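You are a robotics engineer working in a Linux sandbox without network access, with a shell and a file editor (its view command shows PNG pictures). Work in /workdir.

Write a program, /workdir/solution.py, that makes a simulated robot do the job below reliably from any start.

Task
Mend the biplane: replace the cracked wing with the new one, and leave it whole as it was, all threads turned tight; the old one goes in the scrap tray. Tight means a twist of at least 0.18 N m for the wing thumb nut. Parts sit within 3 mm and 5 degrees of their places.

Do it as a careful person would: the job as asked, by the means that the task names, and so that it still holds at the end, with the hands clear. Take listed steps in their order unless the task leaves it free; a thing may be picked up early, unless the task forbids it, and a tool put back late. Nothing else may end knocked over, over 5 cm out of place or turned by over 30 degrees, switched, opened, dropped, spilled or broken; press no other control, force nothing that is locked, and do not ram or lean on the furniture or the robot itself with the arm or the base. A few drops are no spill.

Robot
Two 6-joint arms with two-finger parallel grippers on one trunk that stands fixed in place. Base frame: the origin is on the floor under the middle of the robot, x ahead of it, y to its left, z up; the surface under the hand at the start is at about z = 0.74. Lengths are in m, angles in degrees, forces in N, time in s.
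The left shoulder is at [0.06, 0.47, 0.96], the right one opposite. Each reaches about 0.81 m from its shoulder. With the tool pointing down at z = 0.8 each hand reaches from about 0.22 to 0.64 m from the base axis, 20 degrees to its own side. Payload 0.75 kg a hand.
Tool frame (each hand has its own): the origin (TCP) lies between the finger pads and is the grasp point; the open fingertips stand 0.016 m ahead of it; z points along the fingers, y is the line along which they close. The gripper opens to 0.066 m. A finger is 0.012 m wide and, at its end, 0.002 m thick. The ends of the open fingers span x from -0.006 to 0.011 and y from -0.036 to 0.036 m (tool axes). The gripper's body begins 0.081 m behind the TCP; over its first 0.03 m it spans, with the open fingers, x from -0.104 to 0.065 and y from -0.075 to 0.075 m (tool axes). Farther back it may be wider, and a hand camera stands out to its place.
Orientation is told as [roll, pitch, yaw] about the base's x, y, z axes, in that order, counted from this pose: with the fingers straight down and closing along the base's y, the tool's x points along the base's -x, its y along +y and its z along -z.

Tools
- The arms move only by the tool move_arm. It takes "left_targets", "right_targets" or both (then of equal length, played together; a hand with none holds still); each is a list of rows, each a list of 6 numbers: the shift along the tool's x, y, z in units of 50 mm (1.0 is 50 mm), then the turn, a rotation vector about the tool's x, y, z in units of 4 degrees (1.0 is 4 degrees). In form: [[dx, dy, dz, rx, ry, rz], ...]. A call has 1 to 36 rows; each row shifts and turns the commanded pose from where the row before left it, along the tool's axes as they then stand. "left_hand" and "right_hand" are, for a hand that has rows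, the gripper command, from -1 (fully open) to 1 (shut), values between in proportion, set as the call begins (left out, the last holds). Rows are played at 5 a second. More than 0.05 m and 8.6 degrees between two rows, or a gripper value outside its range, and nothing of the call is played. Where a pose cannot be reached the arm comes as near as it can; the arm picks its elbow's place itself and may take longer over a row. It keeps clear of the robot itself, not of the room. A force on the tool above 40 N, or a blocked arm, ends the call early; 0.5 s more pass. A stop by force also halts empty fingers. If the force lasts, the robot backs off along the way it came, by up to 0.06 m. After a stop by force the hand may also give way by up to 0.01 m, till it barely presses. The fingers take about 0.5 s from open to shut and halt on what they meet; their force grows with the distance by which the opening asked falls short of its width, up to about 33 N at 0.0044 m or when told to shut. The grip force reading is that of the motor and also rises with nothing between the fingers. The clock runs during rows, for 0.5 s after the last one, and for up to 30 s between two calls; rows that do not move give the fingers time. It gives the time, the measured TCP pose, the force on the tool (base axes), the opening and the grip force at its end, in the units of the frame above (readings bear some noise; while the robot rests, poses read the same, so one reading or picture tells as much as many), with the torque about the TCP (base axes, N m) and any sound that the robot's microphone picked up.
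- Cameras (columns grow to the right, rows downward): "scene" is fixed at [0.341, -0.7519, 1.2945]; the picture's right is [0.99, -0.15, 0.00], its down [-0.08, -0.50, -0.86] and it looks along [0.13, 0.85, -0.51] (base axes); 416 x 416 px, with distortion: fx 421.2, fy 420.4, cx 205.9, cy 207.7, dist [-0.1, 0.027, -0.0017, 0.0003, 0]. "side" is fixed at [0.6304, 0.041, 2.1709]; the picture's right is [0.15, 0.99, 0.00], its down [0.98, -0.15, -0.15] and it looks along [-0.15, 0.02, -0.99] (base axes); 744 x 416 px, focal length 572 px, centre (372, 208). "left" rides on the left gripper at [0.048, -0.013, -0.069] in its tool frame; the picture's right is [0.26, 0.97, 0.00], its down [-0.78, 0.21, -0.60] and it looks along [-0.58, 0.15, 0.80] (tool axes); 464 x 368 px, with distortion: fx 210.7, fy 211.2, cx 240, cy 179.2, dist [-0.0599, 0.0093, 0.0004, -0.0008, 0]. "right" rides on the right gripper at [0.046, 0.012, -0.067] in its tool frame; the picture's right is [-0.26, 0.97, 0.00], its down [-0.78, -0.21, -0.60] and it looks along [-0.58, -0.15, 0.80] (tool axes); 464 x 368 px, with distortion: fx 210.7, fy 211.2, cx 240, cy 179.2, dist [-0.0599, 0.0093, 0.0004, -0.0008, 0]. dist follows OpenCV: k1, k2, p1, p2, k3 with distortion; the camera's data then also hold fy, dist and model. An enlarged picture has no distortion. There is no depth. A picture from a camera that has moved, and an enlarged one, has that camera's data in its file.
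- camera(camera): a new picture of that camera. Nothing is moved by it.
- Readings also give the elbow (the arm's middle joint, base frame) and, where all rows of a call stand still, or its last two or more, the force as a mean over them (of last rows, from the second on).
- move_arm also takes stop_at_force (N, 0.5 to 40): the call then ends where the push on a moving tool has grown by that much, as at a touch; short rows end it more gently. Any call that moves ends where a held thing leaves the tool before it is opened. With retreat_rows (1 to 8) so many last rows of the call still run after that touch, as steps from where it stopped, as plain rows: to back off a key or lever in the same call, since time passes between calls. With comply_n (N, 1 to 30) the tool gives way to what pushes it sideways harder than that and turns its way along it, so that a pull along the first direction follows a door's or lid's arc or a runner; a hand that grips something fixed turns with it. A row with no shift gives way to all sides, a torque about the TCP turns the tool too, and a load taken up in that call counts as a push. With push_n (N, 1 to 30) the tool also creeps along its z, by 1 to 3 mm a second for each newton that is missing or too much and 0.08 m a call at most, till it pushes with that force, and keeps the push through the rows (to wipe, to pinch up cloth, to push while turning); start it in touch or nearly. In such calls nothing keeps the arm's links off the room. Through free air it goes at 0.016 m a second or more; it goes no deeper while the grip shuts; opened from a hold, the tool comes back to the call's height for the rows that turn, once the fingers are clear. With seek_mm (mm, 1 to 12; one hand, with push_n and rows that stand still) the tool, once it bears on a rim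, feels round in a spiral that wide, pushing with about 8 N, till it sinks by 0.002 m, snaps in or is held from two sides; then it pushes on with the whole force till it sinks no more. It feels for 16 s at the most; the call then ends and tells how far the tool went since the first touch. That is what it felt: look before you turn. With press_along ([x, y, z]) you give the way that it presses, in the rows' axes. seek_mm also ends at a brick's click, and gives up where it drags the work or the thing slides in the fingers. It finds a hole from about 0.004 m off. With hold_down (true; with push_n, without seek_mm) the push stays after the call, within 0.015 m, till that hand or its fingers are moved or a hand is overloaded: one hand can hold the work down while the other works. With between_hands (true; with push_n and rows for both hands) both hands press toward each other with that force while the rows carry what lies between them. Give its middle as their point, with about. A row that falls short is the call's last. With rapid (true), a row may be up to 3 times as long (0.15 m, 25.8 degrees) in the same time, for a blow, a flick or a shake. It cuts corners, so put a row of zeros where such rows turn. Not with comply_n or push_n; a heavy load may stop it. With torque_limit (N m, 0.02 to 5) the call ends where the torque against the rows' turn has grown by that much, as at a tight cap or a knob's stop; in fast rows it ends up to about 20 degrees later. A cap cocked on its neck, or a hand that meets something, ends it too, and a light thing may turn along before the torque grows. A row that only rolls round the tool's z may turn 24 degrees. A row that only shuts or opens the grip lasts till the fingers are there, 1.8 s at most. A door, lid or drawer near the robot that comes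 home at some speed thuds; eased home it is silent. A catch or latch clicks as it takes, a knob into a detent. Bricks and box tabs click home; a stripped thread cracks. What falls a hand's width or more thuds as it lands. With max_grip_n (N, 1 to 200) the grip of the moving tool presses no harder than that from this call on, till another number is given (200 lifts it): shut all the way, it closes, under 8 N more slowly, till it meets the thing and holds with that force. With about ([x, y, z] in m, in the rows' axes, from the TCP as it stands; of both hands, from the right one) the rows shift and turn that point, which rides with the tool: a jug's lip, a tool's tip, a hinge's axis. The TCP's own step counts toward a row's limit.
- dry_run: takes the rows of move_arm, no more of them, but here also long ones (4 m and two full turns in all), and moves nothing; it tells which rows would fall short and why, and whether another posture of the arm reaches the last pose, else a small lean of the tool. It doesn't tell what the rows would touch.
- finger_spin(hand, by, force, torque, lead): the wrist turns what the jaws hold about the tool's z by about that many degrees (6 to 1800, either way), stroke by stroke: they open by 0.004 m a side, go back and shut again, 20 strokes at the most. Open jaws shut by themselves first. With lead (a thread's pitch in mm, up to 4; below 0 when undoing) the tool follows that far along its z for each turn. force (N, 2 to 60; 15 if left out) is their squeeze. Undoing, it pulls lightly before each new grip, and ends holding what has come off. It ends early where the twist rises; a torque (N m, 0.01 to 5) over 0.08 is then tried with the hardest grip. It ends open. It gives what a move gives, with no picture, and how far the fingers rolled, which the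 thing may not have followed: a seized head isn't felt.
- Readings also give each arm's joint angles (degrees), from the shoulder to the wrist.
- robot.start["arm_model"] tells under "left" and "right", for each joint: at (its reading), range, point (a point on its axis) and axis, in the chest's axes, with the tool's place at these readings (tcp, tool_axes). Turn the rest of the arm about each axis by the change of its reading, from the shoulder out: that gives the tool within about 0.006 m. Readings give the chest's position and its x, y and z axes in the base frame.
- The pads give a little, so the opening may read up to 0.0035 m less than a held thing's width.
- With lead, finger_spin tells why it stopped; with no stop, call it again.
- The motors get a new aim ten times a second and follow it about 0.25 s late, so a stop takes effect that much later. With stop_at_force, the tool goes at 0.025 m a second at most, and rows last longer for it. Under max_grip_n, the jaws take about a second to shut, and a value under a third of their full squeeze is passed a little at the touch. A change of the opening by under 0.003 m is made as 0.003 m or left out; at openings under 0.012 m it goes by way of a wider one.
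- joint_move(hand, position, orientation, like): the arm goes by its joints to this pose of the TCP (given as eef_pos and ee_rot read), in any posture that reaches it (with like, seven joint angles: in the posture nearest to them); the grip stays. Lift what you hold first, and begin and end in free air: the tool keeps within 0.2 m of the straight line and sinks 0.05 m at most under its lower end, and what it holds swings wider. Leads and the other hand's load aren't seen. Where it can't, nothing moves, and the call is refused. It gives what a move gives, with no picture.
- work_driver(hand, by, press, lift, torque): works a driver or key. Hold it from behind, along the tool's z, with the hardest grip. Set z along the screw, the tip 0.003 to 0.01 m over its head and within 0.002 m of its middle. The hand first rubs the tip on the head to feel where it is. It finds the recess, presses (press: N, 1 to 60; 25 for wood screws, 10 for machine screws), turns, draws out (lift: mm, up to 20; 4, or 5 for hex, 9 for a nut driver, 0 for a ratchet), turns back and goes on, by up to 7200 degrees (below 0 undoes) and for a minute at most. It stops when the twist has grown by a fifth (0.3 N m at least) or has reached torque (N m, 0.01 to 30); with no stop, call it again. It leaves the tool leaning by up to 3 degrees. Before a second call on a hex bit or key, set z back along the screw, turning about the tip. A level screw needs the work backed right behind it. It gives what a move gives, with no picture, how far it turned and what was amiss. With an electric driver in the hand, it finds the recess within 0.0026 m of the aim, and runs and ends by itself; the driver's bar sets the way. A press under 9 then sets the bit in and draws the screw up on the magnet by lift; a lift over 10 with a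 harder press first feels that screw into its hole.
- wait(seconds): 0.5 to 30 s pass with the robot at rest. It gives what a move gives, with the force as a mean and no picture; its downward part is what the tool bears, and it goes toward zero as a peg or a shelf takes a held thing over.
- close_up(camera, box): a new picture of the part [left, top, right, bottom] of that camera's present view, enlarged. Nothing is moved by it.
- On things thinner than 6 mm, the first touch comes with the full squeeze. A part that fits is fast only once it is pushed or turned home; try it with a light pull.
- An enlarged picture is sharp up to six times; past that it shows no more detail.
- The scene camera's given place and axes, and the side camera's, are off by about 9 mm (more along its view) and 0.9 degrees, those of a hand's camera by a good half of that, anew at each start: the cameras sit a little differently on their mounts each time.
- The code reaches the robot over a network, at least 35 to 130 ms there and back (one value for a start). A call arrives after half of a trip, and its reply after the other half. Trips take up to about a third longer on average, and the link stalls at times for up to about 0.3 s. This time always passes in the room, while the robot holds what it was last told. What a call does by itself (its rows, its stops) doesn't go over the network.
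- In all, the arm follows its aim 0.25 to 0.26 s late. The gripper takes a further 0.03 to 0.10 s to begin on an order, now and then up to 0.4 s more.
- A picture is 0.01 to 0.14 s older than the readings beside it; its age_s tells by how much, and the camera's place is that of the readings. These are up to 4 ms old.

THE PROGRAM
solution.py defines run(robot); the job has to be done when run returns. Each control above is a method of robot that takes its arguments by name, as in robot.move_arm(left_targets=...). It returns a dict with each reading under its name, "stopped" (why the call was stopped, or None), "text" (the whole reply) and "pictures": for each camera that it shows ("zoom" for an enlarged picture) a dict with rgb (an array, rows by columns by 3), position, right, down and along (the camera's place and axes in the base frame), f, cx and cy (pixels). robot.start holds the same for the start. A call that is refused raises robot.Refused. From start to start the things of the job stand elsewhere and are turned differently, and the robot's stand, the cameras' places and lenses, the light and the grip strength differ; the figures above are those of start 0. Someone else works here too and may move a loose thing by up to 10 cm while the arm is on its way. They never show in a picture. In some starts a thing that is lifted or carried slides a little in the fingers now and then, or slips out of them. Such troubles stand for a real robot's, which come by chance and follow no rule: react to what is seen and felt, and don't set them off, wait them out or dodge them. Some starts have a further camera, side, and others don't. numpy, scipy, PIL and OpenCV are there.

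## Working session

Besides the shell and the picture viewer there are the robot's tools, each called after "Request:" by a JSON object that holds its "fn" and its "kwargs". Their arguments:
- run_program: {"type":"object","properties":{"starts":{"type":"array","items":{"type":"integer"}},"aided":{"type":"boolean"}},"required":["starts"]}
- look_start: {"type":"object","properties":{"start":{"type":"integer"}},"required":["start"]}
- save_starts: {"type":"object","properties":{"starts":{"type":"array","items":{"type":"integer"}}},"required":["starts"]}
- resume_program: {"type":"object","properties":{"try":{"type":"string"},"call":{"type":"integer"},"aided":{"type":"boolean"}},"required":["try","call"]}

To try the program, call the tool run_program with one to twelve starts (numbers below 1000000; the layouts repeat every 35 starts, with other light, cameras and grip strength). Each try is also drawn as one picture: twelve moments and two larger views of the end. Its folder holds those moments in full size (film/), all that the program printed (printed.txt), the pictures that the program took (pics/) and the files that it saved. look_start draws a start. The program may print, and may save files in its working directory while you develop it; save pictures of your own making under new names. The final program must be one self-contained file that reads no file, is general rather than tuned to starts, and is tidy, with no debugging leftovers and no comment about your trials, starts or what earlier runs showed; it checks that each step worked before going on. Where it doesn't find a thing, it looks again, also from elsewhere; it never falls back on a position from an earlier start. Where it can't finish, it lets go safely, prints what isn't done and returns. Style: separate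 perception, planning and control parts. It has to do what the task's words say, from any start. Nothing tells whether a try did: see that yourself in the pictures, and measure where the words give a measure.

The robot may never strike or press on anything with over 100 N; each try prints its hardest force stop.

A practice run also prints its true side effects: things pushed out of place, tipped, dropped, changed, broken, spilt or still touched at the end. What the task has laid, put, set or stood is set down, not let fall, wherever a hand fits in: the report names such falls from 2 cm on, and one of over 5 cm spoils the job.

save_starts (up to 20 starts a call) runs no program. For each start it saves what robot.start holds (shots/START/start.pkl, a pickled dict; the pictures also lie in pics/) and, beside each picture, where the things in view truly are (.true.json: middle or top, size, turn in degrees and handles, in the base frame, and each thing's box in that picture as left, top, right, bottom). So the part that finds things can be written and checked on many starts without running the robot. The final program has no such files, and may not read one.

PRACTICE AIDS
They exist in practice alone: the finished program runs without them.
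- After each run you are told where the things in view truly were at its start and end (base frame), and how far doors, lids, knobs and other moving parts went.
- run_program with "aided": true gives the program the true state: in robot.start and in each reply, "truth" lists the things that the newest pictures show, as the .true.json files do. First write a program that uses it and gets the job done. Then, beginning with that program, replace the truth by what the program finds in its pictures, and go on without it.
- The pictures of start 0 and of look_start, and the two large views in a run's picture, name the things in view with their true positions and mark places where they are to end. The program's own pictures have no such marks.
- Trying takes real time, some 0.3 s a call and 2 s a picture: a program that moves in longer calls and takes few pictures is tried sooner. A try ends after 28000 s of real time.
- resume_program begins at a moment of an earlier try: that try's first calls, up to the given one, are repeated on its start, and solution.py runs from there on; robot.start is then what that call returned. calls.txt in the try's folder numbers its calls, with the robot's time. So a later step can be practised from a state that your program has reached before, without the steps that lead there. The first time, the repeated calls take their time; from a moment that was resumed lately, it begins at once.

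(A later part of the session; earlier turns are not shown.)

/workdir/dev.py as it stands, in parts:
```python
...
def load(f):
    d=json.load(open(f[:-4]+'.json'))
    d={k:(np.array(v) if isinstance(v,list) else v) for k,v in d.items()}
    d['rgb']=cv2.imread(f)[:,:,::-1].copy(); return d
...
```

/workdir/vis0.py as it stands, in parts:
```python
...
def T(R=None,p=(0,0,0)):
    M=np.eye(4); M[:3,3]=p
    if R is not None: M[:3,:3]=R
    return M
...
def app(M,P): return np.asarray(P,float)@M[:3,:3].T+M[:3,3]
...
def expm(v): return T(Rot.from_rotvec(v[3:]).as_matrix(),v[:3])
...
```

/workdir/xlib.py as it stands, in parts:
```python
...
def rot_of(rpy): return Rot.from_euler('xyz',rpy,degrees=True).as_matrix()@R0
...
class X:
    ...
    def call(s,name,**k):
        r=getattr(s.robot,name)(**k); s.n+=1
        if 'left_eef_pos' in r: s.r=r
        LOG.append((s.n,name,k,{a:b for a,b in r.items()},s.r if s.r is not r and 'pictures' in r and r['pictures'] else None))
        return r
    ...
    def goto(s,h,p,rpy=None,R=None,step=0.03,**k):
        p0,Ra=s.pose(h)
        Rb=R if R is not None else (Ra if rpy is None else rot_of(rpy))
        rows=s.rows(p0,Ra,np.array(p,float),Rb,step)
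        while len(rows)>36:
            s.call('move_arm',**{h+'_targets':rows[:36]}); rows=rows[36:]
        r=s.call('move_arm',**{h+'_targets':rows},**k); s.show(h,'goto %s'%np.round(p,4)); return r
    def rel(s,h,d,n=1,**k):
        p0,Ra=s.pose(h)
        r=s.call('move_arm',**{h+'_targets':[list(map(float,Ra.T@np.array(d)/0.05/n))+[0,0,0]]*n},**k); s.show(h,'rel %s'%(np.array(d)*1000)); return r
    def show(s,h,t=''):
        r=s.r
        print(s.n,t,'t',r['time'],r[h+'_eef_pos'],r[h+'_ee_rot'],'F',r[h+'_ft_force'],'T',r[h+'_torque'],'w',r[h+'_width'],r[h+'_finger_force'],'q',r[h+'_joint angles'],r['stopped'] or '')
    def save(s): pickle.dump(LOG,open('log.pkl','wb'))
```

```bash
cd /workdir; cat > kin.py <<'E'
from vis0 import *
from xlib import rot_of
class Kin:
    def __init__(s,st,h):
        m=st['arm_model'][h];I=[0,1,3,4,5,6];c=np.array(st['chest position'])
        s.at=np.radians(np.array(m['at'])[I]);s.pt=np.array(m['point'])[I]+c;s.ax=np.array(m['axis'])[I];s.ax/=np.linalg.norm(s.ax,axis=1)[:,None]
        u,_,v=np.linalg.svd(np.array(m['tool_axes']).T);s.M=T(u@v,np.array(m['tcp'])+c)
    def fk(s,q):
        A=np.eye(4);ax=[];pt=[]
        for i in range(6):
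            ax.append(A[:3,:3]@s.ax[i]);pt.append(app(A,s.pt[i]))
            R=Rot.from_rotvec(s.ax[i]*(q[i]-s.at[i])).as_matrix();A=A@T(R,s.pt[i]-R@s.pt[i])
        M=A@s.M;ax=np.array(ax)
        return M,np.vstack([np.cross(ax,M[:3,3]-pt).T,ax.T])
    def ik(s,G,q):
        q=q.copy()
        for i in range(30):
            M,J=s.fk(q);e=np.r_[G[:3,3]-M[:3,3],Rot.from_matrix(G[:3,:3]@M[:3,:3].T).as_rotvec()]
            if abs(e).max()<1e-6: break
            d=np.linalg.solve(J.T@J+1e-6*np.eye(6),J.T@e);q+=d*min(1,.3/abs(d).max())
        return q
def rd(r,h): return T(rot_of(r[h+'_ee_rot']),r[h+'_eef_pos'])
def qs(r,h): return np.radians(np.array(r[h+'_joint angles'])[[0,1,3,4,5,6]])
E
cat > t5.py <<'E'
from kin import *
import pickle
np.set_printoptions(precision=2,suppress=True,linewidth=200,formatter={'float':lambda x:'%6.2f'%x})
st=pickle.load(open('shots/0/start.pkl','rb'));h='left';K=Kin(st,h)
C=rd(st,h)
for n,name,k,r,_ in pickle.load(open('runs/004_start0/log.pkl','rb')):
    if name!='move_arm': continue
    for row in k[h+'_targets']: C=C@expm(np.r_[np.array(row[:3])*.05,np.radians(row[3:])*4])
    q=K.ik(rd(r,h),qs(r,h));qc=K.ik(C,q);M,J=K.fk(q)
    tau=J.T@np.r_[r[h+'_ft_force'],r[h+'_torque']]
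    if n<30 or 44<n<61 or n>84: print('%3d'%n,np.degrees(q)[:3],np.degrees(qc-q),tau,'%.2f'%abs(np.degrees(q-qs(r,h))).max())
E
python3 t5.py
```

```text
  1 [ 26.64   0.61  95.84] [  0.04  -0.03   0.03  -0.13  -0.05   0.05] [  0.22  -0.22  -0.67   0.03  -0.25  -0.01] 0.06
  2 [ 26.64   0.61  95.84] [  0.04  -0.03   0.03  -0.13  -0.05   0.05] [  0.19  -0.26  -0.51   0.05  -0.14   0.02] 0.06
  3 [ 26.64   0.61  95.84] [  0.04  -0.03   0.03  -0.13  -0.05   0.05] [  0.02  -0.13  -0.30  -0.04  -0.06   0.01] 0.06
  4 [ 24.86  13.12  97.40] [ -0.17   0.30   0.32  -0.18  -0.99   0.09] [  0.13   0.16   1.60   0.16   1.18   0.05] 0.10
  5 [ 24.86  13.30  97.45] [ -0.17   0.12   0.28  -0.18  -0.76   0.09] [ -0.11   0.03   1.58   0.01   1.28   0.01] 0.10
  6 [ 24.85  13.32  97.42] [ -0.17   0.11   0.30  -0.18  -0.77   0.10] [  0.04   0.22   1.55   0.10   1.14   0.03] 0.06
  7 [ 23.12  17.86  90.89] [ -0.09   0.42  -0.45  -0.12  -0.24   0.04] [ -0.06   1.02   3.21   0.04   1.67   0.01] 0.09
  8 [ 24.36  14.70  96.69] [  0.32  -1.28   1.03  -0.10  -0.69   0.66] [ -0.19  -0.08  -3.04  -0.15  -1.96  -0.03] 0.10
  9 [ 20.50  12.57  99.82] [  0.24  -1.19   0.86  -0.24  -0.55   0.23] [ -0.11  -0.52  -3.40  -0.10  -1.93   0.00] 0.10
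 10 [ 24.39  13.21  98.07] [  0.31   0.18  -0.28  -0.19  -0.04   0.77] [  0.05   0.69   3.09  -0.08   1.65  -0.03] 0.05
 11 [ 24.38  13.20  94.41] [  0.33  -1.61  -0.09  -0.22   0.26   0.50] [  0.06   1.77   1.05  -0.01  -0.28   0.00] 0.10
 12 [ 24.56  13.48  96.83] [  0.13   0.03   0.78  -0.20  -0.51   0.30] [ -0.16  -1.28  -1.57  -0.09  -0.38  -0.01] 0.08
 13 [ 24.55  13.55  96.85] [  0.08   0.11   0.52  -0.20  -0.33   0.26] [  0.02  -1.15  -0.78  -0.03   0.13  -0.00] 0.07
 14 [ 24.56  13.79  96.92] [  0.01   0.04   0.23  -0.19  -0.18   0.18] [ -0.13   0.19   1.75  -0.07   1.05  -0.01] 0.08
 15 [ 24.56  13.79  96.92] [ -0.05   0.20  -0.01  -0.19  -0.11   0.12] [  0.15   0.36   1.80   0.00   1.02  -0.06] 0.08
 16 [ 24.54  13.88  96.89] [ -0.09   0.27  -0.21  -0.24  -0.06   0.10] [  0.18   0.11   2.31   0.06   1.40   0.02] 0.08
 17 [ 24.55  14.03  96.73] [ -0.15   0.28  -0.29  -0.19  -0.13   0.01] [  0.35   0.34   2.75   0.20   1.59   0.04] 0.07
 18 [ 24.58  14.16  96.42] [ -0.24   0.31  -0.21  -0.19  -0.24  -0.07] [  0.11   0.28   2.71   0.04   1.59   0.02] 0.10
 19 [ 24.37  14.32  96.24] [ -0.09   0.30  -0.27  -0.23  -0.27   0.09] [  0.00   0.60   3.05   0.01   1.82   0.02] 0.16
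 20 [ 24.39  14.51  96.04] [ -0.16   0.27  -0.31  -0.23  -0.20   0.01] [ -0.03   0.97   3.35  -0.04   1.78   0.01] 0.11
 21 [ 24.41  14.49  96.05] [ -0.13   0.14  -0.08  -0.19  -0.19   0.03] [  0.51   0.31   1.72   0.24   1.01   0.00] 0.05
 22 [ 24.41  14.49  96.05] [ -0.07  -0.02   0.15  -0.19  -0.27   0.09] [ -0.21  -0.11   0.65  -0.12   0.53   0.00] 0.05
 23 [ 24.43  14.50  96.04] [ -0.03  -0.19   0.40  -0.19  -0.35   0.14] [ -0.43  -0.69  -0.79  -0.25  -0.16  -0.03] 0.06
 24 [ 24.41  14.55  95.96] [  0.05  -0.41   0.72  -0.23  -0.54   0.23] [ -0.20  -0.28  -1.92  -0.13  -1.03  -0.04] 0.14
 25 [ 24.41  14.55  95.99] [  0.10  -0.56   0.92  -0.23  -0.59   0.28] [  0.05  -0.58  -1.94  -0.04  -0.96  -0.06] 0.11
 26 [ 24.42  14.53  96.27] [  0.15  -0.70   0.88  -0.18  -0.55   0.31] [ -0.30  -0.75  -2.40  -0.13  -1.13  -0.00] 0.13
 27 [ 24.49  14.44  96.66] [  0.14  -0.77   0.72  -0.17  -0.54   0.30] [  0.11  -0.84  -3.07   0.02  -1.57  -0.03] 0.06
 28 [ 24.50  14.52  96.87] [  0.19  -1.01   0.74  -0.20  -0.63   0.37] [ -0.22  -0.02  -2.91  -0.10  -1.83  -0.01] 0.13
 29 [ 24.47  14.46  96.98] [  0.10  -1.03   0.74  -0.26  -0.49   0.29] [  0.15  -0.10  -2.79   0.11  -1.72   0.01] 0.06
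 45 [ 24.51  13.93  97.68] [  0.18  -0.48  -0.18  -0.26  -0.11   0.37] [ -0.10   1.56   2.21  -0.09   0.59   0.00] 0.04
 46 [ 24.53  13.84  97.44] [  0.16  -0.47  -0.03  -0.21  -0.18   0.34] [ -0.08   1.34   2.24  -0.05   0.73   0.01] 0.06
 47 [ 24.55  13.95  97.30] [  0.15  -0.65   0.00  -0.20  -0.26   0.32] [ -0.05   1.39   1.92  -0.01   0.49   0.02] 0.10
 48 [ 24.55  13.96  97.24] [  0.14  -0.73  -0.05  -0.20  -0.13   0.31] [  0.28   1.29   1.92   0.11   0.55  -0.01] 0.16
 49 [ 24.54  13.90  97.27] [  0.16  -0.74  -0.18  -0.25  -0.08   0.34] [  0.15   1.64   1.46   0.05   0.04  -0.01] 0.10
 50 [ 24.54  13.82  97.02] [  0.16  -0.72  -0.03  -0.25  -0.24   0.34] [  0.23   1.77   2.13   0.07   0.44  -0.02] 0.08
 51 [ 24.54  13.83  96.96] [  0.15  -0.80  -0.08  -0.25  -0.11   0.33] [ -0.18   1.44   0.97  -0.07  -0.17   0.03] 0.08
 52 [ 24.57  13.80  96.95] [  0.12  -0.83  -0.18  -0.19  -0.11   0.29] [ -0.38   2.00   1.54  -0.18  -0.07  -0.00] 0.07
 53 [ 24.57  13.81  96.93] [  0.13  -0.78  -0.05  -0.19  -0.29   0.30] [ -0.04   1.07   0.18   0.02  -0.44   0.01] 0.07
 54 [ 24.53  13.80  96.91] [  0.16  -0.70   0.07  -0.29  -0.46   0.36] [ -0.29   1.07   0.12  -0.15  -0.34  -0.04] 0.09
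 55 [ 24.60  13.81  96.87] [  0.09  -0.64   0.22  -0.20  -0.48   0.27] [  0.24   0.41   0.38   0.10   0.23  -0.04] 0.03
 56 [ 24.59  13.79  96.91] [  0.11  -0.55   0.29  -0.21  -0.42   0.28] [  0.06   0.17  -0.97   0.02  -0.60   0.00] 0.03
 57 [ 24.57  13.81  96.87] [  0.12  -0.50   0.42  -0.26  -0.47   0.31] [ -0.21  -0.36  -1.36  -0.08  -0.58   0.01] 0.05
 58 [ 24.58  13.75  96.95] [  0.11  -0.38   0.46  -0.27  -0.40   0.31] [  0.31  -0.99  -2.59   0.15  -1.15   0.01] 0.10
 59 [ 24.57  13.79  96.91] [  0.12  -0.35   0.60  -0.27  -0.57   0.32] [ -0.32  -0.30  -1.70  -0.15  -0.87   0.01] 0.09
 60 [ 24.59  13.86  97.07] [  0.10  -0.35   0.55  -0.23  -0.43   0.28] [  0.12  -0.63  -1.88   0.09  -0.83   0.01] 0.13
 87 [ 14.89  15.65  89.40] [  0.12  -1.28  -0.28  -0.26   0.28  -0.18] [ -0.11   2.09   1.37   0.09  -0.17   0.07] 0.13
 88 [ 37.80  34.37  56.60] [  0.16  -0.44   0.36   0.04  -0.28  -0.10] [  0.06   1.32   3.59  -0.03   2.59   0.00] 0.05
 89 [ 37.76  35.06  56.02] [ -0.01  -0.28   1.23   0.30  -0.39  -0.08] [ -0.04  -1.56  -1.14  -0.08  -0.11  -0.00] 0.09
 90 [ 37.77  35.20  56.97] [ -0.18  -0.26   1.15   0.30  -0.44  -0.06] [  0.16  -1.76  -1.42   0.00  -0.25   0.00] 0.04
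 93 [ 37.74  36.04  63.21] [ -0.30  -0.06   0.74   0.31  -0.32  -0.02] [  0.09  -1.63  -1.58  -0.05  -0.45  -0.05] 0.07
 94 [ 37.50  36.31  63.29] [ -0.21  -0.18   0.34   0.22  -0.20   0.09] [  0.66   0.80   2.99   0.16   2.11  -0.05] 0.11
 95 [ 37.49  36.41  62.63] [ -0.11  -0.41   0.58   0.15  -0.82   0.20] [  0.14   1.94   4.13  -0.02   2.58  -0.02] 0.17
 98 [ 37.52  36.44  62.97] [ -0.03  -0.65   0.46   0.13  -0.16  -0.01] [  0.15  -0.22   0.03  -0.01   0.01  -0.04] 0.13
 99 [ 37.51  36.45  62.95] [  0.07  -0.90   0.36   0.13   0.19  -0.22] [ -0.30  -0.62  -2.32  -0.15  -1.88  -0.02] 0.15
100 [ 37.51  36.34  63.11] [  0.16  -1.03   0.09   0.07  -0.30  -0.31] [ -0.06   1.82   2.13  -0.01   0.83   0.03] 0.06
103 [ 37.73  36.30  62.97] [  0.04  -1.16   0.02   0.47   0.11  -0.40] [  0.46  -0.40  -2.75   0.19  -2.13   0.03] 0.05
104 [ 37.73  36.28  62.96] [ -0.08  -1.27  -0.05   0.57   0.18  -0.33] [ -0.45   0.24  -1.54  -0.23  -1.51   0.02] 0.06
105 [ 37.72  36.28  62.93] [ -0.19  -1.37  -0.08   0.48   0.22  -0.23] [  0.25   0.83  -0.62   0.04  -1.12   0.01] 0.09
```

```bash
cd /workdir; cat > e.py <<'E'
def run(robot):
    import sys
    sys.stdout=open('out.txt','w')
    x=X(robot);h='left'
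    x.goto(h,[0.45,0.25,0.93],[0,0,0])
    x.rel(h,[0,0,0.03])
    for i in range(5): x.call('wait',seconds=0.5);x.show(h,'wait')
    x.call('wait',seconds=5);x.show(h,'wait5')
    x.call('camera',camera=h);x.rel(h,[0,0,0])
    x.call('move_arm',left_targets=[[0]*6]*10);x.show(h,'zero10')
    x.call('move_arm',left_targets=[[0,0,0,0,0,2]]*10);x.show(h,'yaw')
    x.call('move_arm',left_targets=[[0,0,0,0,0,-2]]*10);x.show(h,'yaw')
    x.call('move_arm',left_targets=[[0]*6]*3,left_hand=0.);x.show(h,'grip')
    x.call('move_arm',left_targets=[[0]*6]*3,left_hand=-1);x.show(h,'grip')
    for i in range(3):
        x.call('move_arm',left_targets=[[0,0,.1,0,0,0]]*8);x.show(h,'down40')
        x.call('wait',seconds=1);x.show(h,'wait')
        x.call('move_arm',left_targets=[[0,0,-.1,0,0,0]]*8);x.show(h,'up40')
        x.call('wait',seconds=1);x.show(h,'wait')
    for i in range(3):
        x.call('move_arm',left_targets=[[0,0,.1,0,0,0]]*8,stop_at_force=20);x.show(h,'down40 sf')
        x.call('move_arm',left_targets=[[0,0,-.1,0,0,0]]*8,stop_at_force=20);x.show(h,'up40 sf')
    def wig(v,n,rep=1):
        pts=[np.zeros(3)]
        for i in range(n):
            pts+=[np.array(v)*(1-i/n)*(-1)**i]*rep
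        pts+=[np.zeros(3)]*2
        return [list(map(float,d/0.05))+[0,0,0] for d in np.diff(pts,axis=0)]
    for d in([.02,0,0],[-.02,0,0],[0,.02,0],[0,-.02,0],[0,0,.02],[0,0,-.02]):
        x.call('move_arm',left_targets=[list(np.array(d)/.05/2)+[0,0,0]]*2);x.show(h,'mv %s'%d)
        x.call('move_arm',left_targets=wig([.004,.004,.008],12,2));x.show(h,'wig')
    x.save();sys.stdout.flush()
E
cat xlib.py e.py > solution.py
```

```text
(no output)
```

Request:
{"fn": "run_program", "kwargs": {"starts": [0], "aided": true}}

```text
start 0: the program ran to its end; ended at 100 s after 45 calls; force stops 0; side effects: none; picture: runs/006_start0/film.png
truly, at the start (base frame, m): biplane fuselage middle [0.451, 0.126, 0.799], turned 140.0 degrees; new wing middle [0.472, 0.361, 0.757], turned -72.0 degrees; red cabin block middle [0.473, 0.152, 0.822], turned 140.0 degrees; upper wing middle [0.473, 0.152, 0.822], turned 140.0 degrees; wing thumb nut middle [0.473, 0.152, 0.852], turned 140.0 degrees; cracked wing middle [0.473, 0.152, 0.801], turned 140.0 degrees; scrap tray top [0.55, -0.2, 0.744], turned -90.0 degrees; scrap tray middle [0.55, -0.2, 0.751], turned -90.0 degrees
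truly, at the end (base frame, m): biplane fuselage middle [0.451, 0.126, 0.799], turned 140.0 degrees; new wing middle [0.472, 0.361, 0.757], turned -72.0 degrees; red cabin block middle [0.473, 0.152, 0.822], turned 140.0 degrees; upper wing middle [0.473, 0.152, 0.822], turned 140.0 degrees; wing thumb nut middle [0.473, 0.152, 0.852], turned 140.0 degrees; cracked wing middle [0.473, 0.152, 0.801], turned 140.0 degrees; scrap tray top [0.55, -0.2, 0.744], turned -90.0 degrees; scrap tray middle [0.55, -0.2, 0.751], turned -90.0 degrees; leaflet middle [0.776, 0.101, 0.873], turned -82.0 degrees
```

```bash
cd /workdir; sed 's/ w 0.0.*q / q /' runs/006_start0/out.txt
```

```text
1 goto [0.45 0.25 0.93] t 1.6 [0.448, 0.2529, 0.9302] [0.1, 0.3, 0.0] F [-7.3, 3.5, -0.2] T [0.07, 0.21, -0.02] q [29.2, 20.3, 0.0, 87.3, 0.1, 72.8, 29.2] 
2 rel [ 0.  0. 30.] t 2.3 [0.4494, 0.2521, 0.9476] [0.6, 1.2, 0.1] F [-0.1, 0.0, -4.7] T [-0.15, -0.11, 0.02] q [29.2, 20.3, 0.0, 83.8, 0.1, 77.2, 29.2] 
3 wait t 3.4 [0.4498, 0.252, 0.9488] [0.6, 1.1, 0.1] F [0.0, 1.1, -5.1] T [-0.16, -0.2, -0.03] q [29.2, 20.3, 0.0, 83.6, 0.1, 77.4, 29.2] 
4 wait t 4.4 [0.4499, 0.2519, 0.9492] [0.5, 1.1, 0.1] F [0.6, -0.3, -4.8] T [-0.16, -0.16, 0.01] q [29.2, 20.3, 0.0, 83.6, 0.1, 77.4, 29.2] 
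5 wait t 5.5 [0.4501, 0.2517, 0.9494] [0.5, 1.0, 0.1] F [1.4, -0.3, -4.3] T [-0.17, -0.13, -0.01] q [29.2, 20.3, 0.0, 83.5, 0.1, 77.4, 29.2] 
6 wait t 6.5 [0.4502, 0.2517, 0.9498] [0.5, 1.0, 0.1] F [1.9, -0.6, -4.0] T [-0.14, -0.13, 0.03] q [29.2, 20.2, 0.0, 83.5, 0.1, 77.4, 29.2] 
7 wait t 7.6 [0.4503, 0.2517, 0.9502] [0.5, 0.9, 0.0] F [1.3, -1.1, -4.4] T [-0.07, -0.09, 0.0] q [29.2, 20.2, 0.0, 83.5, 0.0, 77.4, 29.2] 
8 wait5 t 13.1 [0.4509, 0.2512, 0.9519] [0.4, 0.7, 0.0] F [1.3, -0.5, -3.1] T [-0.1, -0.09, -0.04] q [29.2, 20.1, 0.0, 83.3, 0.0, 77.4, 29.2] 
10 rel [0 0 0] t 14.0 [0.4509, 0.2511, 0.9521] [0.4, 0.7, 0.0] F [1.3, -1.1, -3.2] T [-0.11, -0.1, -0.02] q [29.2, 20.1, 0.0, 83.3, 0.0, 77.4, 29.2] 
11 zero10 t 16.5 [0.4509, 0.251, 0.9527] [0.4, 0.6, 0.0] F [1.4, -0.4, -2.8] T [-0.09, -0.09, -0.02] q [29.3, 20.0, 0.0, 83.3, 0.0, 77.5, 29.2] 
12 yaw t 19.1 [0.4491, 0.2512, 0.9536] [-0.9, 0.7, -79.8] F [3.2, -2.6, -2.2] T [0.06, 0.1, 0.03] q [29.3, 20.0, 0.0, 83.2, 0.1, 78.0, -50.6] 
13 yaw t 21.6 [0.4499, 0.2506, 0.9546] [0.4, 0.8, -0.3] F [-2.7, 1.9, -3.2] T [-0.09, -0.1, 0.02] q [29.3, 20.0, 0.0, 83.0, 0.1, 78.0, 29.0] 
14 grip t 23.0 [0.4507, 0.2504, 0.955] [0.4, 0.6, -0.2] F [4.9, -2.6, -0.4] T [-0.02, 0.25, 0.01] q [29.4, 19.9, 0.0, 83.0, 0.0, 77.8, 29.1] 
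15 grip t 24.3 [0.4507, 0.2503, 0.9552] [0.4, 0.5, -0.2] F [0.1, -0.6, -1.9] T [-0.1, -0.13, -0.01] q [29.4, 19.9, 0.0, 83.0, 0.0, 77.8, 29.1] 
16 down40 t 26.5 [0.4525, 0.2492, 0.9258] [-0.2, -0.4, -0.2] F [1.2, -0.7, 3.5] T [0.06, 0.19, -0.01] q [29.4, 21.1, 0.0, 86.9, -0.1, 71.5, 29.1] 
17 wait t 28.0 [0.4524, 0.2494, 0.9249] [-0.1, -0.4, -0.2] F [1.1, -0.3, 4.0] T [0.04, 0.21, 0.0] q [29.4, 21.2, 0.0, 87.0, -0.1, 71.5, 29.1] 
18 up40 t 30.2 [0.4487, 0.2513, 0.9479] [0.8, 1.4, -0.2] F [1.6, -1.1, -4.7] T [-0.13, -0.19, -0.02] q [29.4, 20.4, 0.0, 83.6, -0.1, 77.6, 29.1] 
19 wait t 31.7 [0.4489, 0.2513, 0.9487] [0.8, 1.3, -0.2] F [1.0, -0.6, -4.5] T [-0.12, -0.17, 0.0] q [29.4, 20.4, 0.0, 83.5, -0.1, 77.6, 29.1] 
20 down40 t 33.9 [0.4522, 0.2492, 0.9252] [-0.1, -0.4, -0.2] F [1.6, -0.6, 3.6] T [0.08, 0.23, 0.01] q [29.4, 21.1, 0.0, 87.1, -0.1, 71.4, 29.1] 
21 wait t 35.4 [0.452, 0.2493, 0.9248] [-0.1, -0.4, -0.2] F [1.8, -0.4, 2.9] T [0.11, 0.17, -0.03] q [29.4, 21.1, 0.0, 87.1, -0.1, 71.4, 29.1] 
22 up40 t 37.6 [0.4494, 0.2509, 0.9492] [0.8, 1.3, -0.2] F [0.5, 0.2, -4.7] T [-0.14, -0.19, -0.02] q [29.4, 20.5, 0.0, 83.3, -0.1, 77.8, 29.1] 
23 wait t 39.1 [0.4495, 0.2508, 0.9498] [0.8, 1.2, -0.2] F [3.7, -1.3, -4.1] T [-0.12, -0.09, 0.01] q [29.4, 20.4, 0.0, 83.2, -0.1, 77.8, 29.1] 
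24 down40 t 41.4 [0.4516, 0.2497, 0.9253] [-0.1, -0.4, -0.3] F [0.9, -0.5, 3.4] T [0.1, 0.19, -0.03] q [29.4, 21.0, 0.0, 87.2, -0.1, 71.4, 29.1] 
25 wait t 42.9 [0.4514, 0.2497, 0.9249] [-0.1, -0.4, -0.3] F [1.4, -0.9, 3.2] T [0.08, 0.19, -0.01] q [29.4, 21.0, 0.0, 87.3, -0.1, 71.4, 29.1] 
26 up40 t 45.0 [0.449, 0.251, 0.9488] [0.8, 1.3, -0.3] F [1.1, -0.7, -5.2] T [-0.13, -0.21, 0.0] q [29.4, 20.5, 0.0, 83.4, -0.1, 77.7, 29.1] 
27 wait t 46.6 [0.4491, 0.2508, 0.9494] [0.8, 1.3, -0.3] F [0.7, 0.1, -4.7] T [-0.1, -0.15, -0.01] q [29.4, 20.4, 0.0, 83.3, -0.1, 77.8, 29.1] 
28 down40 sf t 48.8 [0.4521, 0.2492, 0.9253] [-0.1, -0.4, -0.3] F [0.6, -0.5, 3.2] T [0.12, 0.2, -0.03] q [29.4, 21.1, 0.0, 87.1, -0.1, 71.4, 29.1] 
29 up40 sf t 50.9 [0.4486, 0.251, 0.9489] [0.9, 1.3, -0.2] F [0.3, -1.1, -5.9] T [-0.14, -0.18, 0.01] q [29.4, 20.4, 0.0, 83.4, -0.1, 77.8, 29.2] 
30 down40 sf t 53.1 [0.4514, 0.2492, 0.926] [-0.1, -0.4, -0.3] F [1.9, -1.4, 3.7] T [0.09, 0.22, 0.0] q [29.4, 20.9, 0.0, 87.2, -0.1, 71.5, 29.2] 
31 up40 sf t 55.2 [0.4487, 0.2509, 0.949] [0.9, 1.3, -0.3] F [0.9, 0.0, -5.0] T [-0.1, -0.19, 0.02] q [29.4, 20.4, 0.0, 83.4, -0.1, 77.8, 29.2] 
32 down40 sf t 57.4 [0.4519, 0.2486, 0.9255] [-0.1, -0.4, -0.2] F [1.9, 0.0, 3.7] T [0.13, 0.23, -0.03] q [29.5, 21.1, 0.0, 87.0, -0.1, 71.5, 29.3] 
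33 up40 sf t 59.5 [0.4481, 0.251, 0.9492] [0.9, 1.3, -0.2] F [0.5, -0.2, -5.7] T [-0.09, -0.22, 0.0] q [29.5, 20.3, 0.0, 83.5, -0.1, 77.8, 29.3] 
34 mv [0.02, 0, 0] t 60.5 [0.4314, 0.2505, 0.9551] [0.6, 0.8, -0.2] F [10.4, -6.3, 0.3] T [0.11, 0.21, 0.0] q [30.7, 16.9, 0.0, 87.5, -0.1, 76.6, 30.4] 
35 wig t 66.2 [0.4299, 0.2505, 0.9567] [0.4, 0.4, -0.2] F [2.3, -1.8, -0.7] T [-0.04, 0.0, 0.03] q [30.7, 16.3, 0.0, 88.1, -0.1, 76.2, 30.5] 
36 mv [-0.02, 0, 0] t 67.2 [0.448, 0.2495, 0.9595] [0.1, 0.0, 0.0] F [-8.9, 4.9, -2.5] T [-0.05, -0.16, -0.02] q [29.6, 18.9, 0.0, 83.6, -0.1, 77.5, 29.6] 
37 wig t 72.9 [0.4502, 0.2495, 0.9584] [0.2, 0.2, 0.1] F [1.0, 0.0, 0.4] T [0.06, -0.04, 0.03] q [29.5, 19.5, 0.0, 83.0, 0.0, 77.9, 29.5] 
38 mv [0, 0.02, 0] t 73.9 [0.4505, 0.2688, 0.9531] [0.5, 0.8, 0.2] F [11.7, -6.1, 0.5] T [0.14, 0.17, -0.01] q [27.3, 18.5, 0.0, 85.5, 0.0, 77.0, 27.4] 
39 wig t 79.6 [0.4494, 0.2698, 0.9555] [0.3, 0.6, 0.1] F [0.2, 0.1, -3.8] T [-0.02, -0.23, -0.02] q [27.2, 17.9, 0.0, 86.0, 0.0, 76.8, 27.2] 
40 mv [0, -0.02, 0] t 80.6 [0.4488, 0.2512, 0.9608] [0.0, 0.0, 0.0] F [-8.6, 5.2, -2.6] T [-0.06, -0.22, -0.06] q [29.4, 18.8, 0.0, 83.5, 0.0, 77.7, 29.4] 
41 wig t 86.3 [0.4503, 0.2498, 0.9586] [0.1, 0.2, 0.1] F [0.5, -0.1, -0.5] T [-0.01, -0.05, -0.04] q [29.4, 19.5, 0.0, 83.0, 0.0, 77.8, 29.5] 
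42 mv [0, 0, 0.02] t 87.3 [0.4517, 0.249, 0.9454] [-0.2, -0.4, 0.2] F [2.0, 0.1, 3.6] T [0.14, 0.18, 0.03] q [29.4, 19.9, 0.0, 85.0, 0.0, 74.7, 29.5] 
43 wig t 93.0 [0.4503, 0.2498, 0.9401] [0.0, 0.0, 0.2] F [-1.9, 0.5, -0.2] T [-0.07, -0.21, 0.02] q [29.4, 20.2, 0.0, 85.5, 0.0, 74.3, 29.5] 
44 mv [0, 0, -0.02] t 94.0 [0.448, 0.251, 0.9496] [0.7, 1.2, 0.2] F [-0.5, 0.5, -4.4] T [-0.1, -0.22, -0.01] q [29.4, 20.1, 0.0, 83.8, 0.0, 77.5, 29.5] 
45 wig t 99.7 [0.4501, 0.2499, 0.9571] [0.2, 0.3, 0.1] F [-0.3, 0.1, -2.6] T [-0.07, -0.24, -0.01] q [29.4, 19.6, 0.0, 83.1, 0.0, 77.8, 29.5] 
```

```bash
mkdir -p /workdir/src; cd /workdir; df -h . | tail -1; cat > src/a_geometry.py <<'E'
import cv2
import numpy as np
from scipy.ndimage import map_coordinates
from scipy.spatial.transform import Rotation

# =============================================================================
# Geometry helpers. Poses are 4x4 matrices, lengths metres, yaws degrees.
# =============================================================================

TOOL_DOWN = np.diag([-1.0, 1.0, -1.0])


def pose(rotation=None, position=(0.0, 0.0, 0.0)):
    matrix = np.eye(4)
    matrix[:3, 3] = position
    if rotation is not None:
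        matrix[:3, :3] = rotation
    return matrix


def shift(x=0.0, y=0.0, z=0.0):
    return pose(None, (x, y, z))


def turn(axis, degrees):
    return pose(Rotation.from_euler(axis, degrees, degrees=True).as_matrix())


def flat(x, y, z, yaw):
    """A level pose."""
    return shift(x, y, z) @ turn("z", yaw)


def inverse(matrix):
    rotation = matrix[:3, :3].T
    return pose(rotation, -rotation @ matrix[:3, 3])


def apply(matrix, points):
    return np.asarray(points, float) @ matrix[:3, :3].T + matrix[:3, 3]


def from_vector(vector):
    """The pose of a shift and a rotation vector."""
    return pose(cv2.Rodrigues(np.array(vector[3:], float))[0], vector[:3])


def to_vector(matrix):
    return np.r_[matrix[:3, 3], Rotation.from_matrix(matrix[:3, :3]).as_rotvec()]


def difference(goal, now):
    """Shift and rotation vector from one pose to another, in base axes."""
    return np.r_[goal[:3, 3] - now[:3, 3], Rotation.from_matrix(goal[:3, :3] @ now[:3, :3].T).as_rotvec()]


def orthonormal(matrix):
    u, _, v = np.linalg.svd(matrix)
    return u @ v


def yaw_of(matrix):
    return float(np.degrees(np.arctan2(matrix[1, 0], matrix[0, 0])))


def tilt_of(matrix):
    return float(np.degrees(np.arccos(np.clip(abs(matrix[2, 2]), 0.0, 1.0))))


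def levelled(matrix, z=None):
    return flat(matrix[0, 3], matrix[1, 3], matrix[2, 3] if z is None else z, yaw_of(matrix))


def wrap(degrees, period=360.0):
    return (degrees + period / 2) % period - period / 2


def norm(vector):
    return float(np.linalg.norm(vector))


E
cat > src/d_arm0.py <<'E'
# =============================================================================
# Control: kinematics and motion of one hand
# =============================================================================

JOINTS = [0, 1, 3, 4, 5, 6]


class Kinematics:
    """Forward and inverse kinematics of one arm, from the model that the robot gives."""

    def __init__(self, start, side):
        model = start["arm_model"][side]
        chest = pose(orthonormal(np.array(start["chest axes"], float).T), start["chest position"])
        self.at = np.radians(model["at"])[JOINTS]
        self.limits = np.radians(model["range"])[JOINTS]
        self.points = apply(chest, np.array(model["point"])[JOINTS])
        axes = np.array(model["axis"])[JOINTS] @ chest[:3, :3].T
        self.axes = axes / np.linalg.norm(axes, axis=1)[:, None]
        self.tool = chest @ pose(orthonormal(np.array(model["tool_axes"]).T), model["tcp"])
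        self.shoulder = self.points[1]
        self.hand_length = norm(self.tool[:3, 3] - self.points[4])

    def forward(self, joints, with_jacobian=False):
        chain, axes, points = np.eye(4), [], []
        for axis, point, angle in zip(self.axes, self.points, joints - self.at):
            axes.append(chain[:3, :3] @ axis)
            points.append(apply(chain, point))
            rotation = cv2.Rodrigues(axis * angle)[0]
            chain = chain @ pose(rotation, point - rotation @ point)
        tool = chain @ self.tool
        if not with_jacobian:
            return tool
        return tool, np.vstack([np.cross(axes, tool[:3, 3] - np.array(points)).T, np.transpose(axes)])

    def inverse(self, goal, seed):
        joints = np.array(seed, float)
        for _ in range(40):
            tool, jacobian = self.forward(joints, True)
            error = difference(goal, tool)
            if abs(error).max() < 2e-6:
                break
            step = np.linalg.solve(jacobian.T @ jacobian + 1e-6 * np.eye(6), jacobian.T @ error)
            joints += step * min(1.0, 0.4 / abs(step).max())
            joints[2] = max(joints[2], STRAIGHT_ELBOW)
        return joints

    def posture(self, goal):
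        """The elbow-up joint angles for a pose, with the wrist's roll in its range."""
        wrist = goal[:3, 3] - self.hand_length * goal[:3, 2] - self.shoulder
        base = np.arctan2(wrist[1], wrist[0]) * np.sign(self.axes[0, 2])
        seed = np.r_[base, np.radians([25.0, 80.0, 0.0, 75.0, 0.0])]
        tool = self.forward(seed)
        seed[5] = np.radians(yaw_of(inverse(tool) @ goal)) * np.sign(self.axes[5] @ self.tool[:3, 2])
        joints = self.inverse(goal, seed)
        joints[5] = np.radians(wrap(np.degrees(joints[5])))
        return joints

    def stretch(self, goal):
        """Distance from the shoulder to the wrist at a pose."""
        return norm(goal[:3, 3] - self.hand_length * goal[:3, 2] - self.shoulder)


STRAIGHT_ELBOW = np.radians(14.0)


E
cat > src/b_vision0.py <<'E'
# =============================================================================
# Perception: pictures and edge models
# =============================================================================

BRIGHT, REDNESS, GREY = (0.3, 0.7, 0.0), (1.0, 0.0, 0.0), (0.45, 0.35, 0.2)


class View:
    """One picture with its lens model."""

    def __init__(self, picture):
        self.rgb = np.asarray(picture["rgb"], np.float32)
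        self.height, self.width = self.rgb.shape[:2]
        self.focal = np.array([picture["f"], picture.get("fy", picture["f"])], float)
        self.centre = np.array([picture["cx"], picture["cy"]], float) - 0.5
        self.distortion = np.array(picture.get("dist", np.zeros(5)), float)
        axes = np.array([picture["right"], picture["down"], picture["along"]], float).T
        self.given = pose(orthonormal(axes), picture["position"])
        self.hidden = np.zeros((self.height, self.width), np.uint8)
        self._blurred = {}

    def project(self, points):
        """Pixels of points given in the camera's frame."""
        depth = np.maximum(points[..., 2], 1e-3)
        x, y = points[..., 0] / depth, points[..., 1] / depth
        k1, k2, p1, p2, k3 = self.distortion
        r2 = np.minimum(x * x + y * y, 2.5)
        gain = 1 + r2 * (k1 + r2 * (k2 + r2 * k3))
        u = x * gain + 2 * p1 * x * y + p2 * (r2 + 2 * x * x)
        v = y * gain + p1 * (r2 + 2 * y * y) + 2 * p2 * x * y
        return np.stack([u, v], -1) * self.focal + self.centre

    def rays(self, pixels):
        """Directions, in the camera's frame, of pixels."""
        lens = np.array([[self.focal[0], 0, self.centre[0]], [0, self.focal[1], self.centre[1]], [0, 0, 1]])
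        ideal = cv2.undistortPoints(np.asarray(pixels, float).reshape(-1, 1, 2), lens, self.distortion)[:, 0]
        return np.c_[ideal, np.ones(len(ideal))]

    def blurred(self, sigma):
        if sigma not in self._blurred:
            self._blurred[sigma] = cv2.GaussianBlur(self.rgb, (0, 0), sigma)
        return self._blurred[sigma]

    def colours(self, pixels, sigma):
        image, where = self.blurred(sigma), [pixels[..., 1], pixels[..., 0]]
        return np.stack([map_coordinates(image[..., c], where, order=1, mode="nearest") for c in range(3)], -1)

    def indices(self, pixels):
        return (np.clip(np.rint(pixels[..., 1]), 0, self.height - 1).astype(int),
                np.clip(np.rint(pixels[..., 0]), 0, self.width - 1).astype(int))

    def shows(self, points):
        pixels = self.project(points)
        inside = (pixels > 2).all(-1) & (pixels < (self.width - 3, self.height - 3)).all(-1)
        inside &= (points[..., 2] > 0.01) & (np.linalg.norm(points[..., :2], axis=-1) < 1.6 * points[..., 2])
        return inside & (self.hidden[self.indices(pixels)] == 0)


def segment(a, b, bright_side, colour=BRIGHT, step=0.002, trim=0.0008):
    """Samples of a straight edge: point, tangent, side on which the colour is stronger, colour weights."""
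    a, b = np.array(a, float), np.array(b, float)
    length = norm(b - a)
    tangent = (b - a) / length
    count = max(1, round((length - 2 * trim) / step))
    along = trim + (np.arange(count) + 0.5) / count * (length - 2 * trim)
    side = np.array(bright_side, float) - tangent * (tangent @ bright_side)
    return [np.r_[a + tangent * d, tangent, side / norm(side), colour] for d in along]


def circle(radius, z, outward, colour=BRIGHT, count=16):
    angles = np.arange(count) * 2 * np.pi / count
    return [np.r_[radius * c, radius * s, z, -s, c, 0, outward * c, outward * s, 0, colour]
            for c, s in zip(np.cos(angles), np.sin(angles))]


def wing_edges(half_span, slotted):
    """Edges of a wing's top face; the origin is at its hole, x runs along the span."""
    half_chord, corner = 0.023, 0.015
    edges = []
    for a in (1, -1):
        for b in (1, -1):
            mirror = np.array([a, b, 1.0])
            edges += segment((0, b * half_chord, 0), (a * (half_span - 0.022), b * half_chord, 0), (0, -b, 0), step=0.003)
            middle = np.array([half_span - corner, half_chord - corner, 0]) * mirror
            arc = [middle + corner * np.array([np.cos(t), np.sin(t), 0]) * mirror for t in np.radians([0, 30, 60])]
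            for p, q in zip(arc, arc[1:]):
                edges += segment(p, q, middle - p)
            if slotted:
                x = a * (0.062 + b * 0.0034)
                edges += segment((x, -0.0124, 0), (x, 0.0124, 0), (a * b, 0, 0))
                edges += segment((a * 0.0586, b * 0.0124, 0), (a * 0.0654, b * 0.0124, 0), (0, b, 0))
        edges += segment((a * half_span, -0.008, 0), (a * half_span, 0.008, 0), (-a, 0, 0))
        for inset, side in ((0.0217, -a), (0.0135, a)):
            x = a * (half_span - inset)
            edges += segment((x, -0.0205, 0), (x, 0.0205, 0), (side, 0, 0), REDNESS)
    if slotted:
        edges += circle(0.0033, 0, 1)
    return np.array(edges)


def finger_edges(opening):
    """The straight parts of the fingers' outline as the hand's camera sees it, in the tool's frame."""
    lines = [((8.52, 2.51, 15.0), (13.19, 12.45, -8.0), (1, 0.3, 0.3), 0.002),
             ((8.0, 0.05, 16.06), (-1.0, -0.1, 15.9), (0, -1, 0.3), 0.001),
             ((-2.47, 0.19, 13.0), (-21.63, 5.55, -40.0), (-0.5, -1, 0.3), 0.003)]
    edges = []
    for sign in (1, -1):
        mirror = np.array([1, sign, 1.0])
        for a, b, side, step in lines:
            a, b = [(np.array(p) / 1000 + (0, opening / 2, 0)) * mirror for p in (a, b)]
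            edges += segment(a, b, side * mirror, GREY, step, 0.0005)
    return np.array(edges)


def find_edges(view, edges, placed, reach, sigma):
    """Look along each sample's normal for its edge: pixels found, normals, which were found, which are in view."""
    points, rotation = apply(placed, edges[:, :3]), placed[:3, :3]
    pixels = view.project(points)
    tangents = view.project(points + 1e-4 * edges[:, 3:6] @ rotation.T) - pixels
    normals = np.c_[-tangents[:, 1], tangents[:, 0]]
    normals /= np.linalg.norm(normals, axis=1)[:, None] + 1e-12
    sides = view.project(points + 1e-4 * edges[:, 6:9] @ rotation.T) - pixels
    normals *= np.where((sides * normals).sum(1) < 0, -1.0, 1.0)[:, None]
    steps = np.arange(-reach - 1, reach + 1.01, 0.5)
    profile = (view.colours(pixels[:, None] + steps[:, None] * normals[:, None], sigma) * edges[:, None, 9:12]).sum(-1)
    slope, steps = profile[:, 2:] - profile[:, :-2], steps[1:-1]
    best = 1 + np.argmax(slope[:, 1:-1] * (1 - 0.3 * (steps[1:-1] / reach) ** 2), 1)
    before, peak, after = (slope[np.arange(len(best)), best + k] for k in (-1, 0, 1))
    offset = steps[best] + 0.25 * np.clip((before - after) / np.minimum(before - 2 * peak + after, -1e-6), -2, 2)
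    visible = view.shows(points)
    found = visible & (peak > 3.0 / max(sigma, 1.0)) & (peak >= before) & (peak >= after)
    return pixels + offset[:, None] * normals, normals, found, visible


class Fit:
    """A model's pose in a camera's frame, with how well the picture supports it."""

    def __init__(self, placed, information, matched, visible):
        self.placed, self.information, self.matched, self.visible = placed, information, matched, visible
        self.share = matched / max(visible, 1)


def fit_edges(views, edges, guess, spread, reaches=(8, 4, 2.5, 2, 2), prior=None):
    """Move a model, within about `spread` of `prior` (in its own axes), until its edges lie on those in the views."""
    prior = guess if prior is None else prior
    stiffness = 1 / np.asarray(spread, float) ** 2
    placed = guess
    for reach in reaches:
        sigma = 1.5 if reach > 6 else 1.0 if reach > 3 else 0.7
        models = [edges(view, placed) if callable(edges) else edges for view in views]
        seen = [find_edges(view, model, placed, reach, sigma) for view, model in zip(views, models)]

        def residuals(at):
            return np.concatenate([((view.project(apply(at, model[found, :3])) - pixels[found]) * normals[found]).sum(1)
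                                   for view, model, (pixels, normals, found, _) in zip(views, models, seen)])

        for iteration in range(4):
            error = residuals(placed)
            jacobian = np.stack([(residuals(placed @ nudge) - error) / 1e-6 for nudge in NUDGES], 1)
            scale = max(reach * 0.5 ** (iteration + 1), 0.35)
            weight = 1 / (1 + (error / scale) ** 2) ** 2 / PIXEL_NOISE ** 2
            information = jacobian.T @ (jacobian * weight[:, None])
            pull = jacobian.T @ (weight * error) + stiffness * to_vector(inverse(prior) @ placed)
            placed = placed @ from_vector(-np.linalg.solve(information + np.diag(stiffness), pull))
    return Fit(placed, information, int((abs(residuals(placed)) < 0.8).sum()), int(sum(s[3].sum() for s in seen)))


NUDGES = [from_vector(1e-6 * row) for row in np.eye(6)]
PIXEL_NOISE = 0.7


def search_edges(view, edges, guess, shifts, yaws=(0.0,), gap=0.002):
    """The best of a grid of shifts and yaws of a model, by the contrast across its edges."""
    edges = edges[::max(1, len(edges) // 100)]
    size = gap * view.focal[0] / max(norm(guess[:3, 3]), 0.05)
    image = view.blurred(round(max(0.7, 0.4 * size), 1))
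    best_score, best = -np.inf, guess
    for yaw in yaws:
        turned = turn("z", yaw)
        points = apply(turned, edges[:, :3])[None] + shifts[:, None]
        across = gap * apply(turned, edges[:, 6:9])
        bright, dark = (apply(guess, points + s * across) for s in (1, -1))
        contrast = ((image[view.indices(view.project(bright))] - image[view.indices(view.project(dark))]) * edges[:, 9:12]).sum(-1)
        scores = (np.clip(contrast, -30, 40) * view.shows(bright)).sum(1)
        k = int(np.argmax(scores))
        if scores[k] > best_score:
            best_score, best = scores[k], guess @ shift(*shifts[k]) @ turned
    return best


def grid(radius, step, heights=(0.0,)):
    line = np.arange(-round(radius / step), round(radius / step) + 1) * step
    return np.array([(x, y, z) for x in line for y in line for z in heights])


def find_mount(view, opening, nominal):
    """Where a hand's camera truly sits in its tool's frame, from the outline of the fingers."""
    edges = finger_edges(opening)
    guess = search_edges(view, edges, inverse(nominal), grid(0.014, 0.001, np.arange(-0.015, 0.016, 0.003)), gap=0.001)
    fit = fit_edges([view], edges, guess, [0.02] * 3 + [0.005] * 3, (5, 3, 2, 2))
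    return inverse(fit.placed), fit


LOWER_WING_EDGES, UPPER_WING_EDGES = wing_edges(0.100, True), wing_edges(0.112, False)

E
cat > t6.py <<'E'
import pickle,time
exec(open('src/a_geometry.py').read()+open('src/b_vision0.py').read())
from xlib import rot_of
np.set_printoptions(precision=2,suppress=True,linewidth=160)
for s in range(35):
    st=pickle.load(open(f'shots/{s}/start.pkl','rb'));o=[]
    for h in('left','right'):
        v=View(st['pictures'][h]);N=inverse(pose(rot_of(st[h+'_ee_rot']),st[h+'_eef_pos']))@v.given
        t=time.time();M,f=find_mount(v,st[h+'_width'],N);d=difference(M,N)
        o+=[d[:3]*1000,np.degrees(d[3:]),f.matched,f.visible]
    if s<6 or min(o[2]/o[3],o[6]/o[7])<.93: print(s,*o,round(time.time()-t,2))
E
python3 t6.py
```

```text
/dev/vda        252G  1.6G   80G   2% /
0 [-2.75  1.48  1.21] [ 0.02 -0.17  0.07] 71 78 [  7.9    2.36 -12.19] [ 0.22  0.05 -0.08] 69 78 0.45
1 [-1.23 -0.12  0.9 ] [-0.05  0.01  0.04] 67 78 [ 1.75  0.39 -1.24] [-0.04  0.09  0.17] 74 78 0.43
2 [ 6.51  4.6  -8.73] [-0.09  0.08  0.16] 74 78 [ 5.87  9.76 -4.85] [-0.13  0.01  0.08] 75 78 0.43
3 [ 3.24 -2.59  0.12] [-0.26  0.16  0.27] 72 78 [-5.91  0.65 10.1 ] [0.17 0.06 0.04] 74 78 0.42
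4 [ 2.96  0.54 -3.15] [-0.33  0.1   0.27] 71 78 [ 0.41  2.17 -6.54] [ 0.1  -0.11 -0.18] 67 78 0.48
5 [-1.06 -2.46 -4.83] [-0.02  0.05 -0.24] 67 78 [-0.35  0.7  -1.46] [-0.27 -0.16  0.54] 72 78 0.48
6 [ 2.11  0.31 -3.35] [-0.04  0.1  -0.17] 71 78 [ 2.33 -4.22  6.  ] [-0.21 -0.02  0.27] 68 78 0.49
7 [ 1.3  -0.11 -5.38] [-0.06  0.05 -0.31] 65 78 [-2.16  3.06  9.42] [-0.2  -0.06  0.01] 69 78 0.47
8 [-2.08 -0.78  2.67] [-0.11 -0.01 -0.16] 70 78 [ 1.85 -1.18 -0.45] [-0.17  0.15  0.24] 69 78 0.45
9 [ 3.62  0.28 -1.46] [ 0.05  0.06 -0.24] 58 78 [ 0.   -2.18 -0.7 ] [ 0.25  0.08 -0.06] 68 78 0.46
11 [-6.68 -4.77 -1.57] [ 0.23 -0.06 -0.36] 71 78 [-5.92  1.05 -2.9 ] [-0.24 -0.23  0.29] 71 78 0.46
12 [-0.19 -3.54 -1.24] [ 0.35 -0.15 -0.59] 71 78 [-3.31  2.49 -3.24] [-0.09 -0.07  0.15] 72 78 0.47
13 [1.33 0.54 0.48] [-0.32 -0.03  0.28] 72 78 [ 3.61 -2.82 -3.08] [ 0.01 -0.03 -0.08] 73 78 0.46
16 [-9.24  3.46 11.84] [-0.15  0.15 -0.12] 66 78 [ 2.42 -1.6   0.02] [ 0.19 -0.04 -0.07] 70 78 0.46
17 [0.99 2.38 8.1 ] [-0.2  -0.07  0.1 ] 71 78 [-1.72 -6.11 -2.87] [-0.09  0.15 -0.12] 71 78 0.46
18 [ 1.    0.33 -0.11] [-0.18  0.05 -0.01] 74 78 [-2.1  -2.   -1.62] [ 0.39 -0.02 -0.34] 68 78 0.46
19 [ 2.14 -5.14  3.97] [ 0.02  0.13 -0.09] 75 78 [ 0.65  2.67 -2.18] [-0.16 -0.02  0.3 ] 70 78 0.49
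20 [ 0.18 -2.19 -6.75] [ 0.19 -0.01 -0.36] 67 78 [ 4.79  1.47 -7.6 ] [-0.11 -0.19  0.1 ] 76 78 0.47
21 [-5.44  0.07  5.5 ] [-0.26  0.09  0.15] 70 78 [ 5.38  0.93 -2.7 ] [ 0.03  0.15 -0.02] 72 78 0.44
22 [ 2.03 -3.54 -6.48] [-0.07  0.09 -0.18] 72 78 [ 5.49 -0.12 -0.97] [-0.1   0.06 -0.1 ] 72 78 0.46
23 [-8.61 -1.52  7.37] [ 0.33 -0.09 -0.22] 71 78 [ 4.36  7.63 -3.32] [ 0.   -0.15 -0.02] 73 78 0.44
24 [-2.29  0.07 -1.87] [ 0.01  0.06 -0.17] 69 78 [ 7.52  5.05 -3.49] [-0.03 -0.16  0.1 ] 73 78 0.42
25 [-6.09  1.62 12.43] [-0.09  0.11  0.04] 71 78 [ 8.91 -4.17 -5.67] [ 0.2   0.06 -0.03] 72 78 0.41
26 [-7.61  1.13  2.59] [-0.15 -0.24  0.15] 71 78 [-0.95  3.21 -1.38] [ 0.08 -0.   -0.02] 72 78 0.46
27 [-0.34 -2.8   1.79] [-0.26 -0.05  0.21] 61 78 [-2.38 -0.6  -0.99] [0.21 0.03 0.05] 66 78 0.48
28 [ 9.58  1.15 -2.16] [ 0.08  0.12 -0.12] 73 78 [-3.04 -0.81  0.43] [ 0.27 -0.09 -0.19] 69 78 0.51
29 [-6.51 -1.15  5.57] [-0.31 -0.1   0.18] 63 78 [-4.99 -2.02 12.2 ] [-0.34  0.09  0.22] 66 78 0.51
30 [-1.21 -6.68 -4.95] [-0.19  0.1   0.18] 71 78 [-5.39 -1.53  9.25] [ 0.12  0.09 -0.03] 73 78 0.46
32 [0.1  4.56 1.77] [-0.23 -0.18  0.31] 72 78 [  5.02   5.78 -11.25] [-0.13  0.05  0.29] 71 78 0.43
33 [ 2.19 -1.55 -5.24] [-0.01  0.03 -0.32] 72 78 [ 1.36 -0.01  2.78] [-0.05 -0.1  -0.07] 64 78 0.43
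34 [-4.07 -3.03  1.03] [-0.22  0.11  0.15] 72 78 [-2.96 -1.46  0.75] [-0.16  0.11  0.39] 69 78 0.47
```

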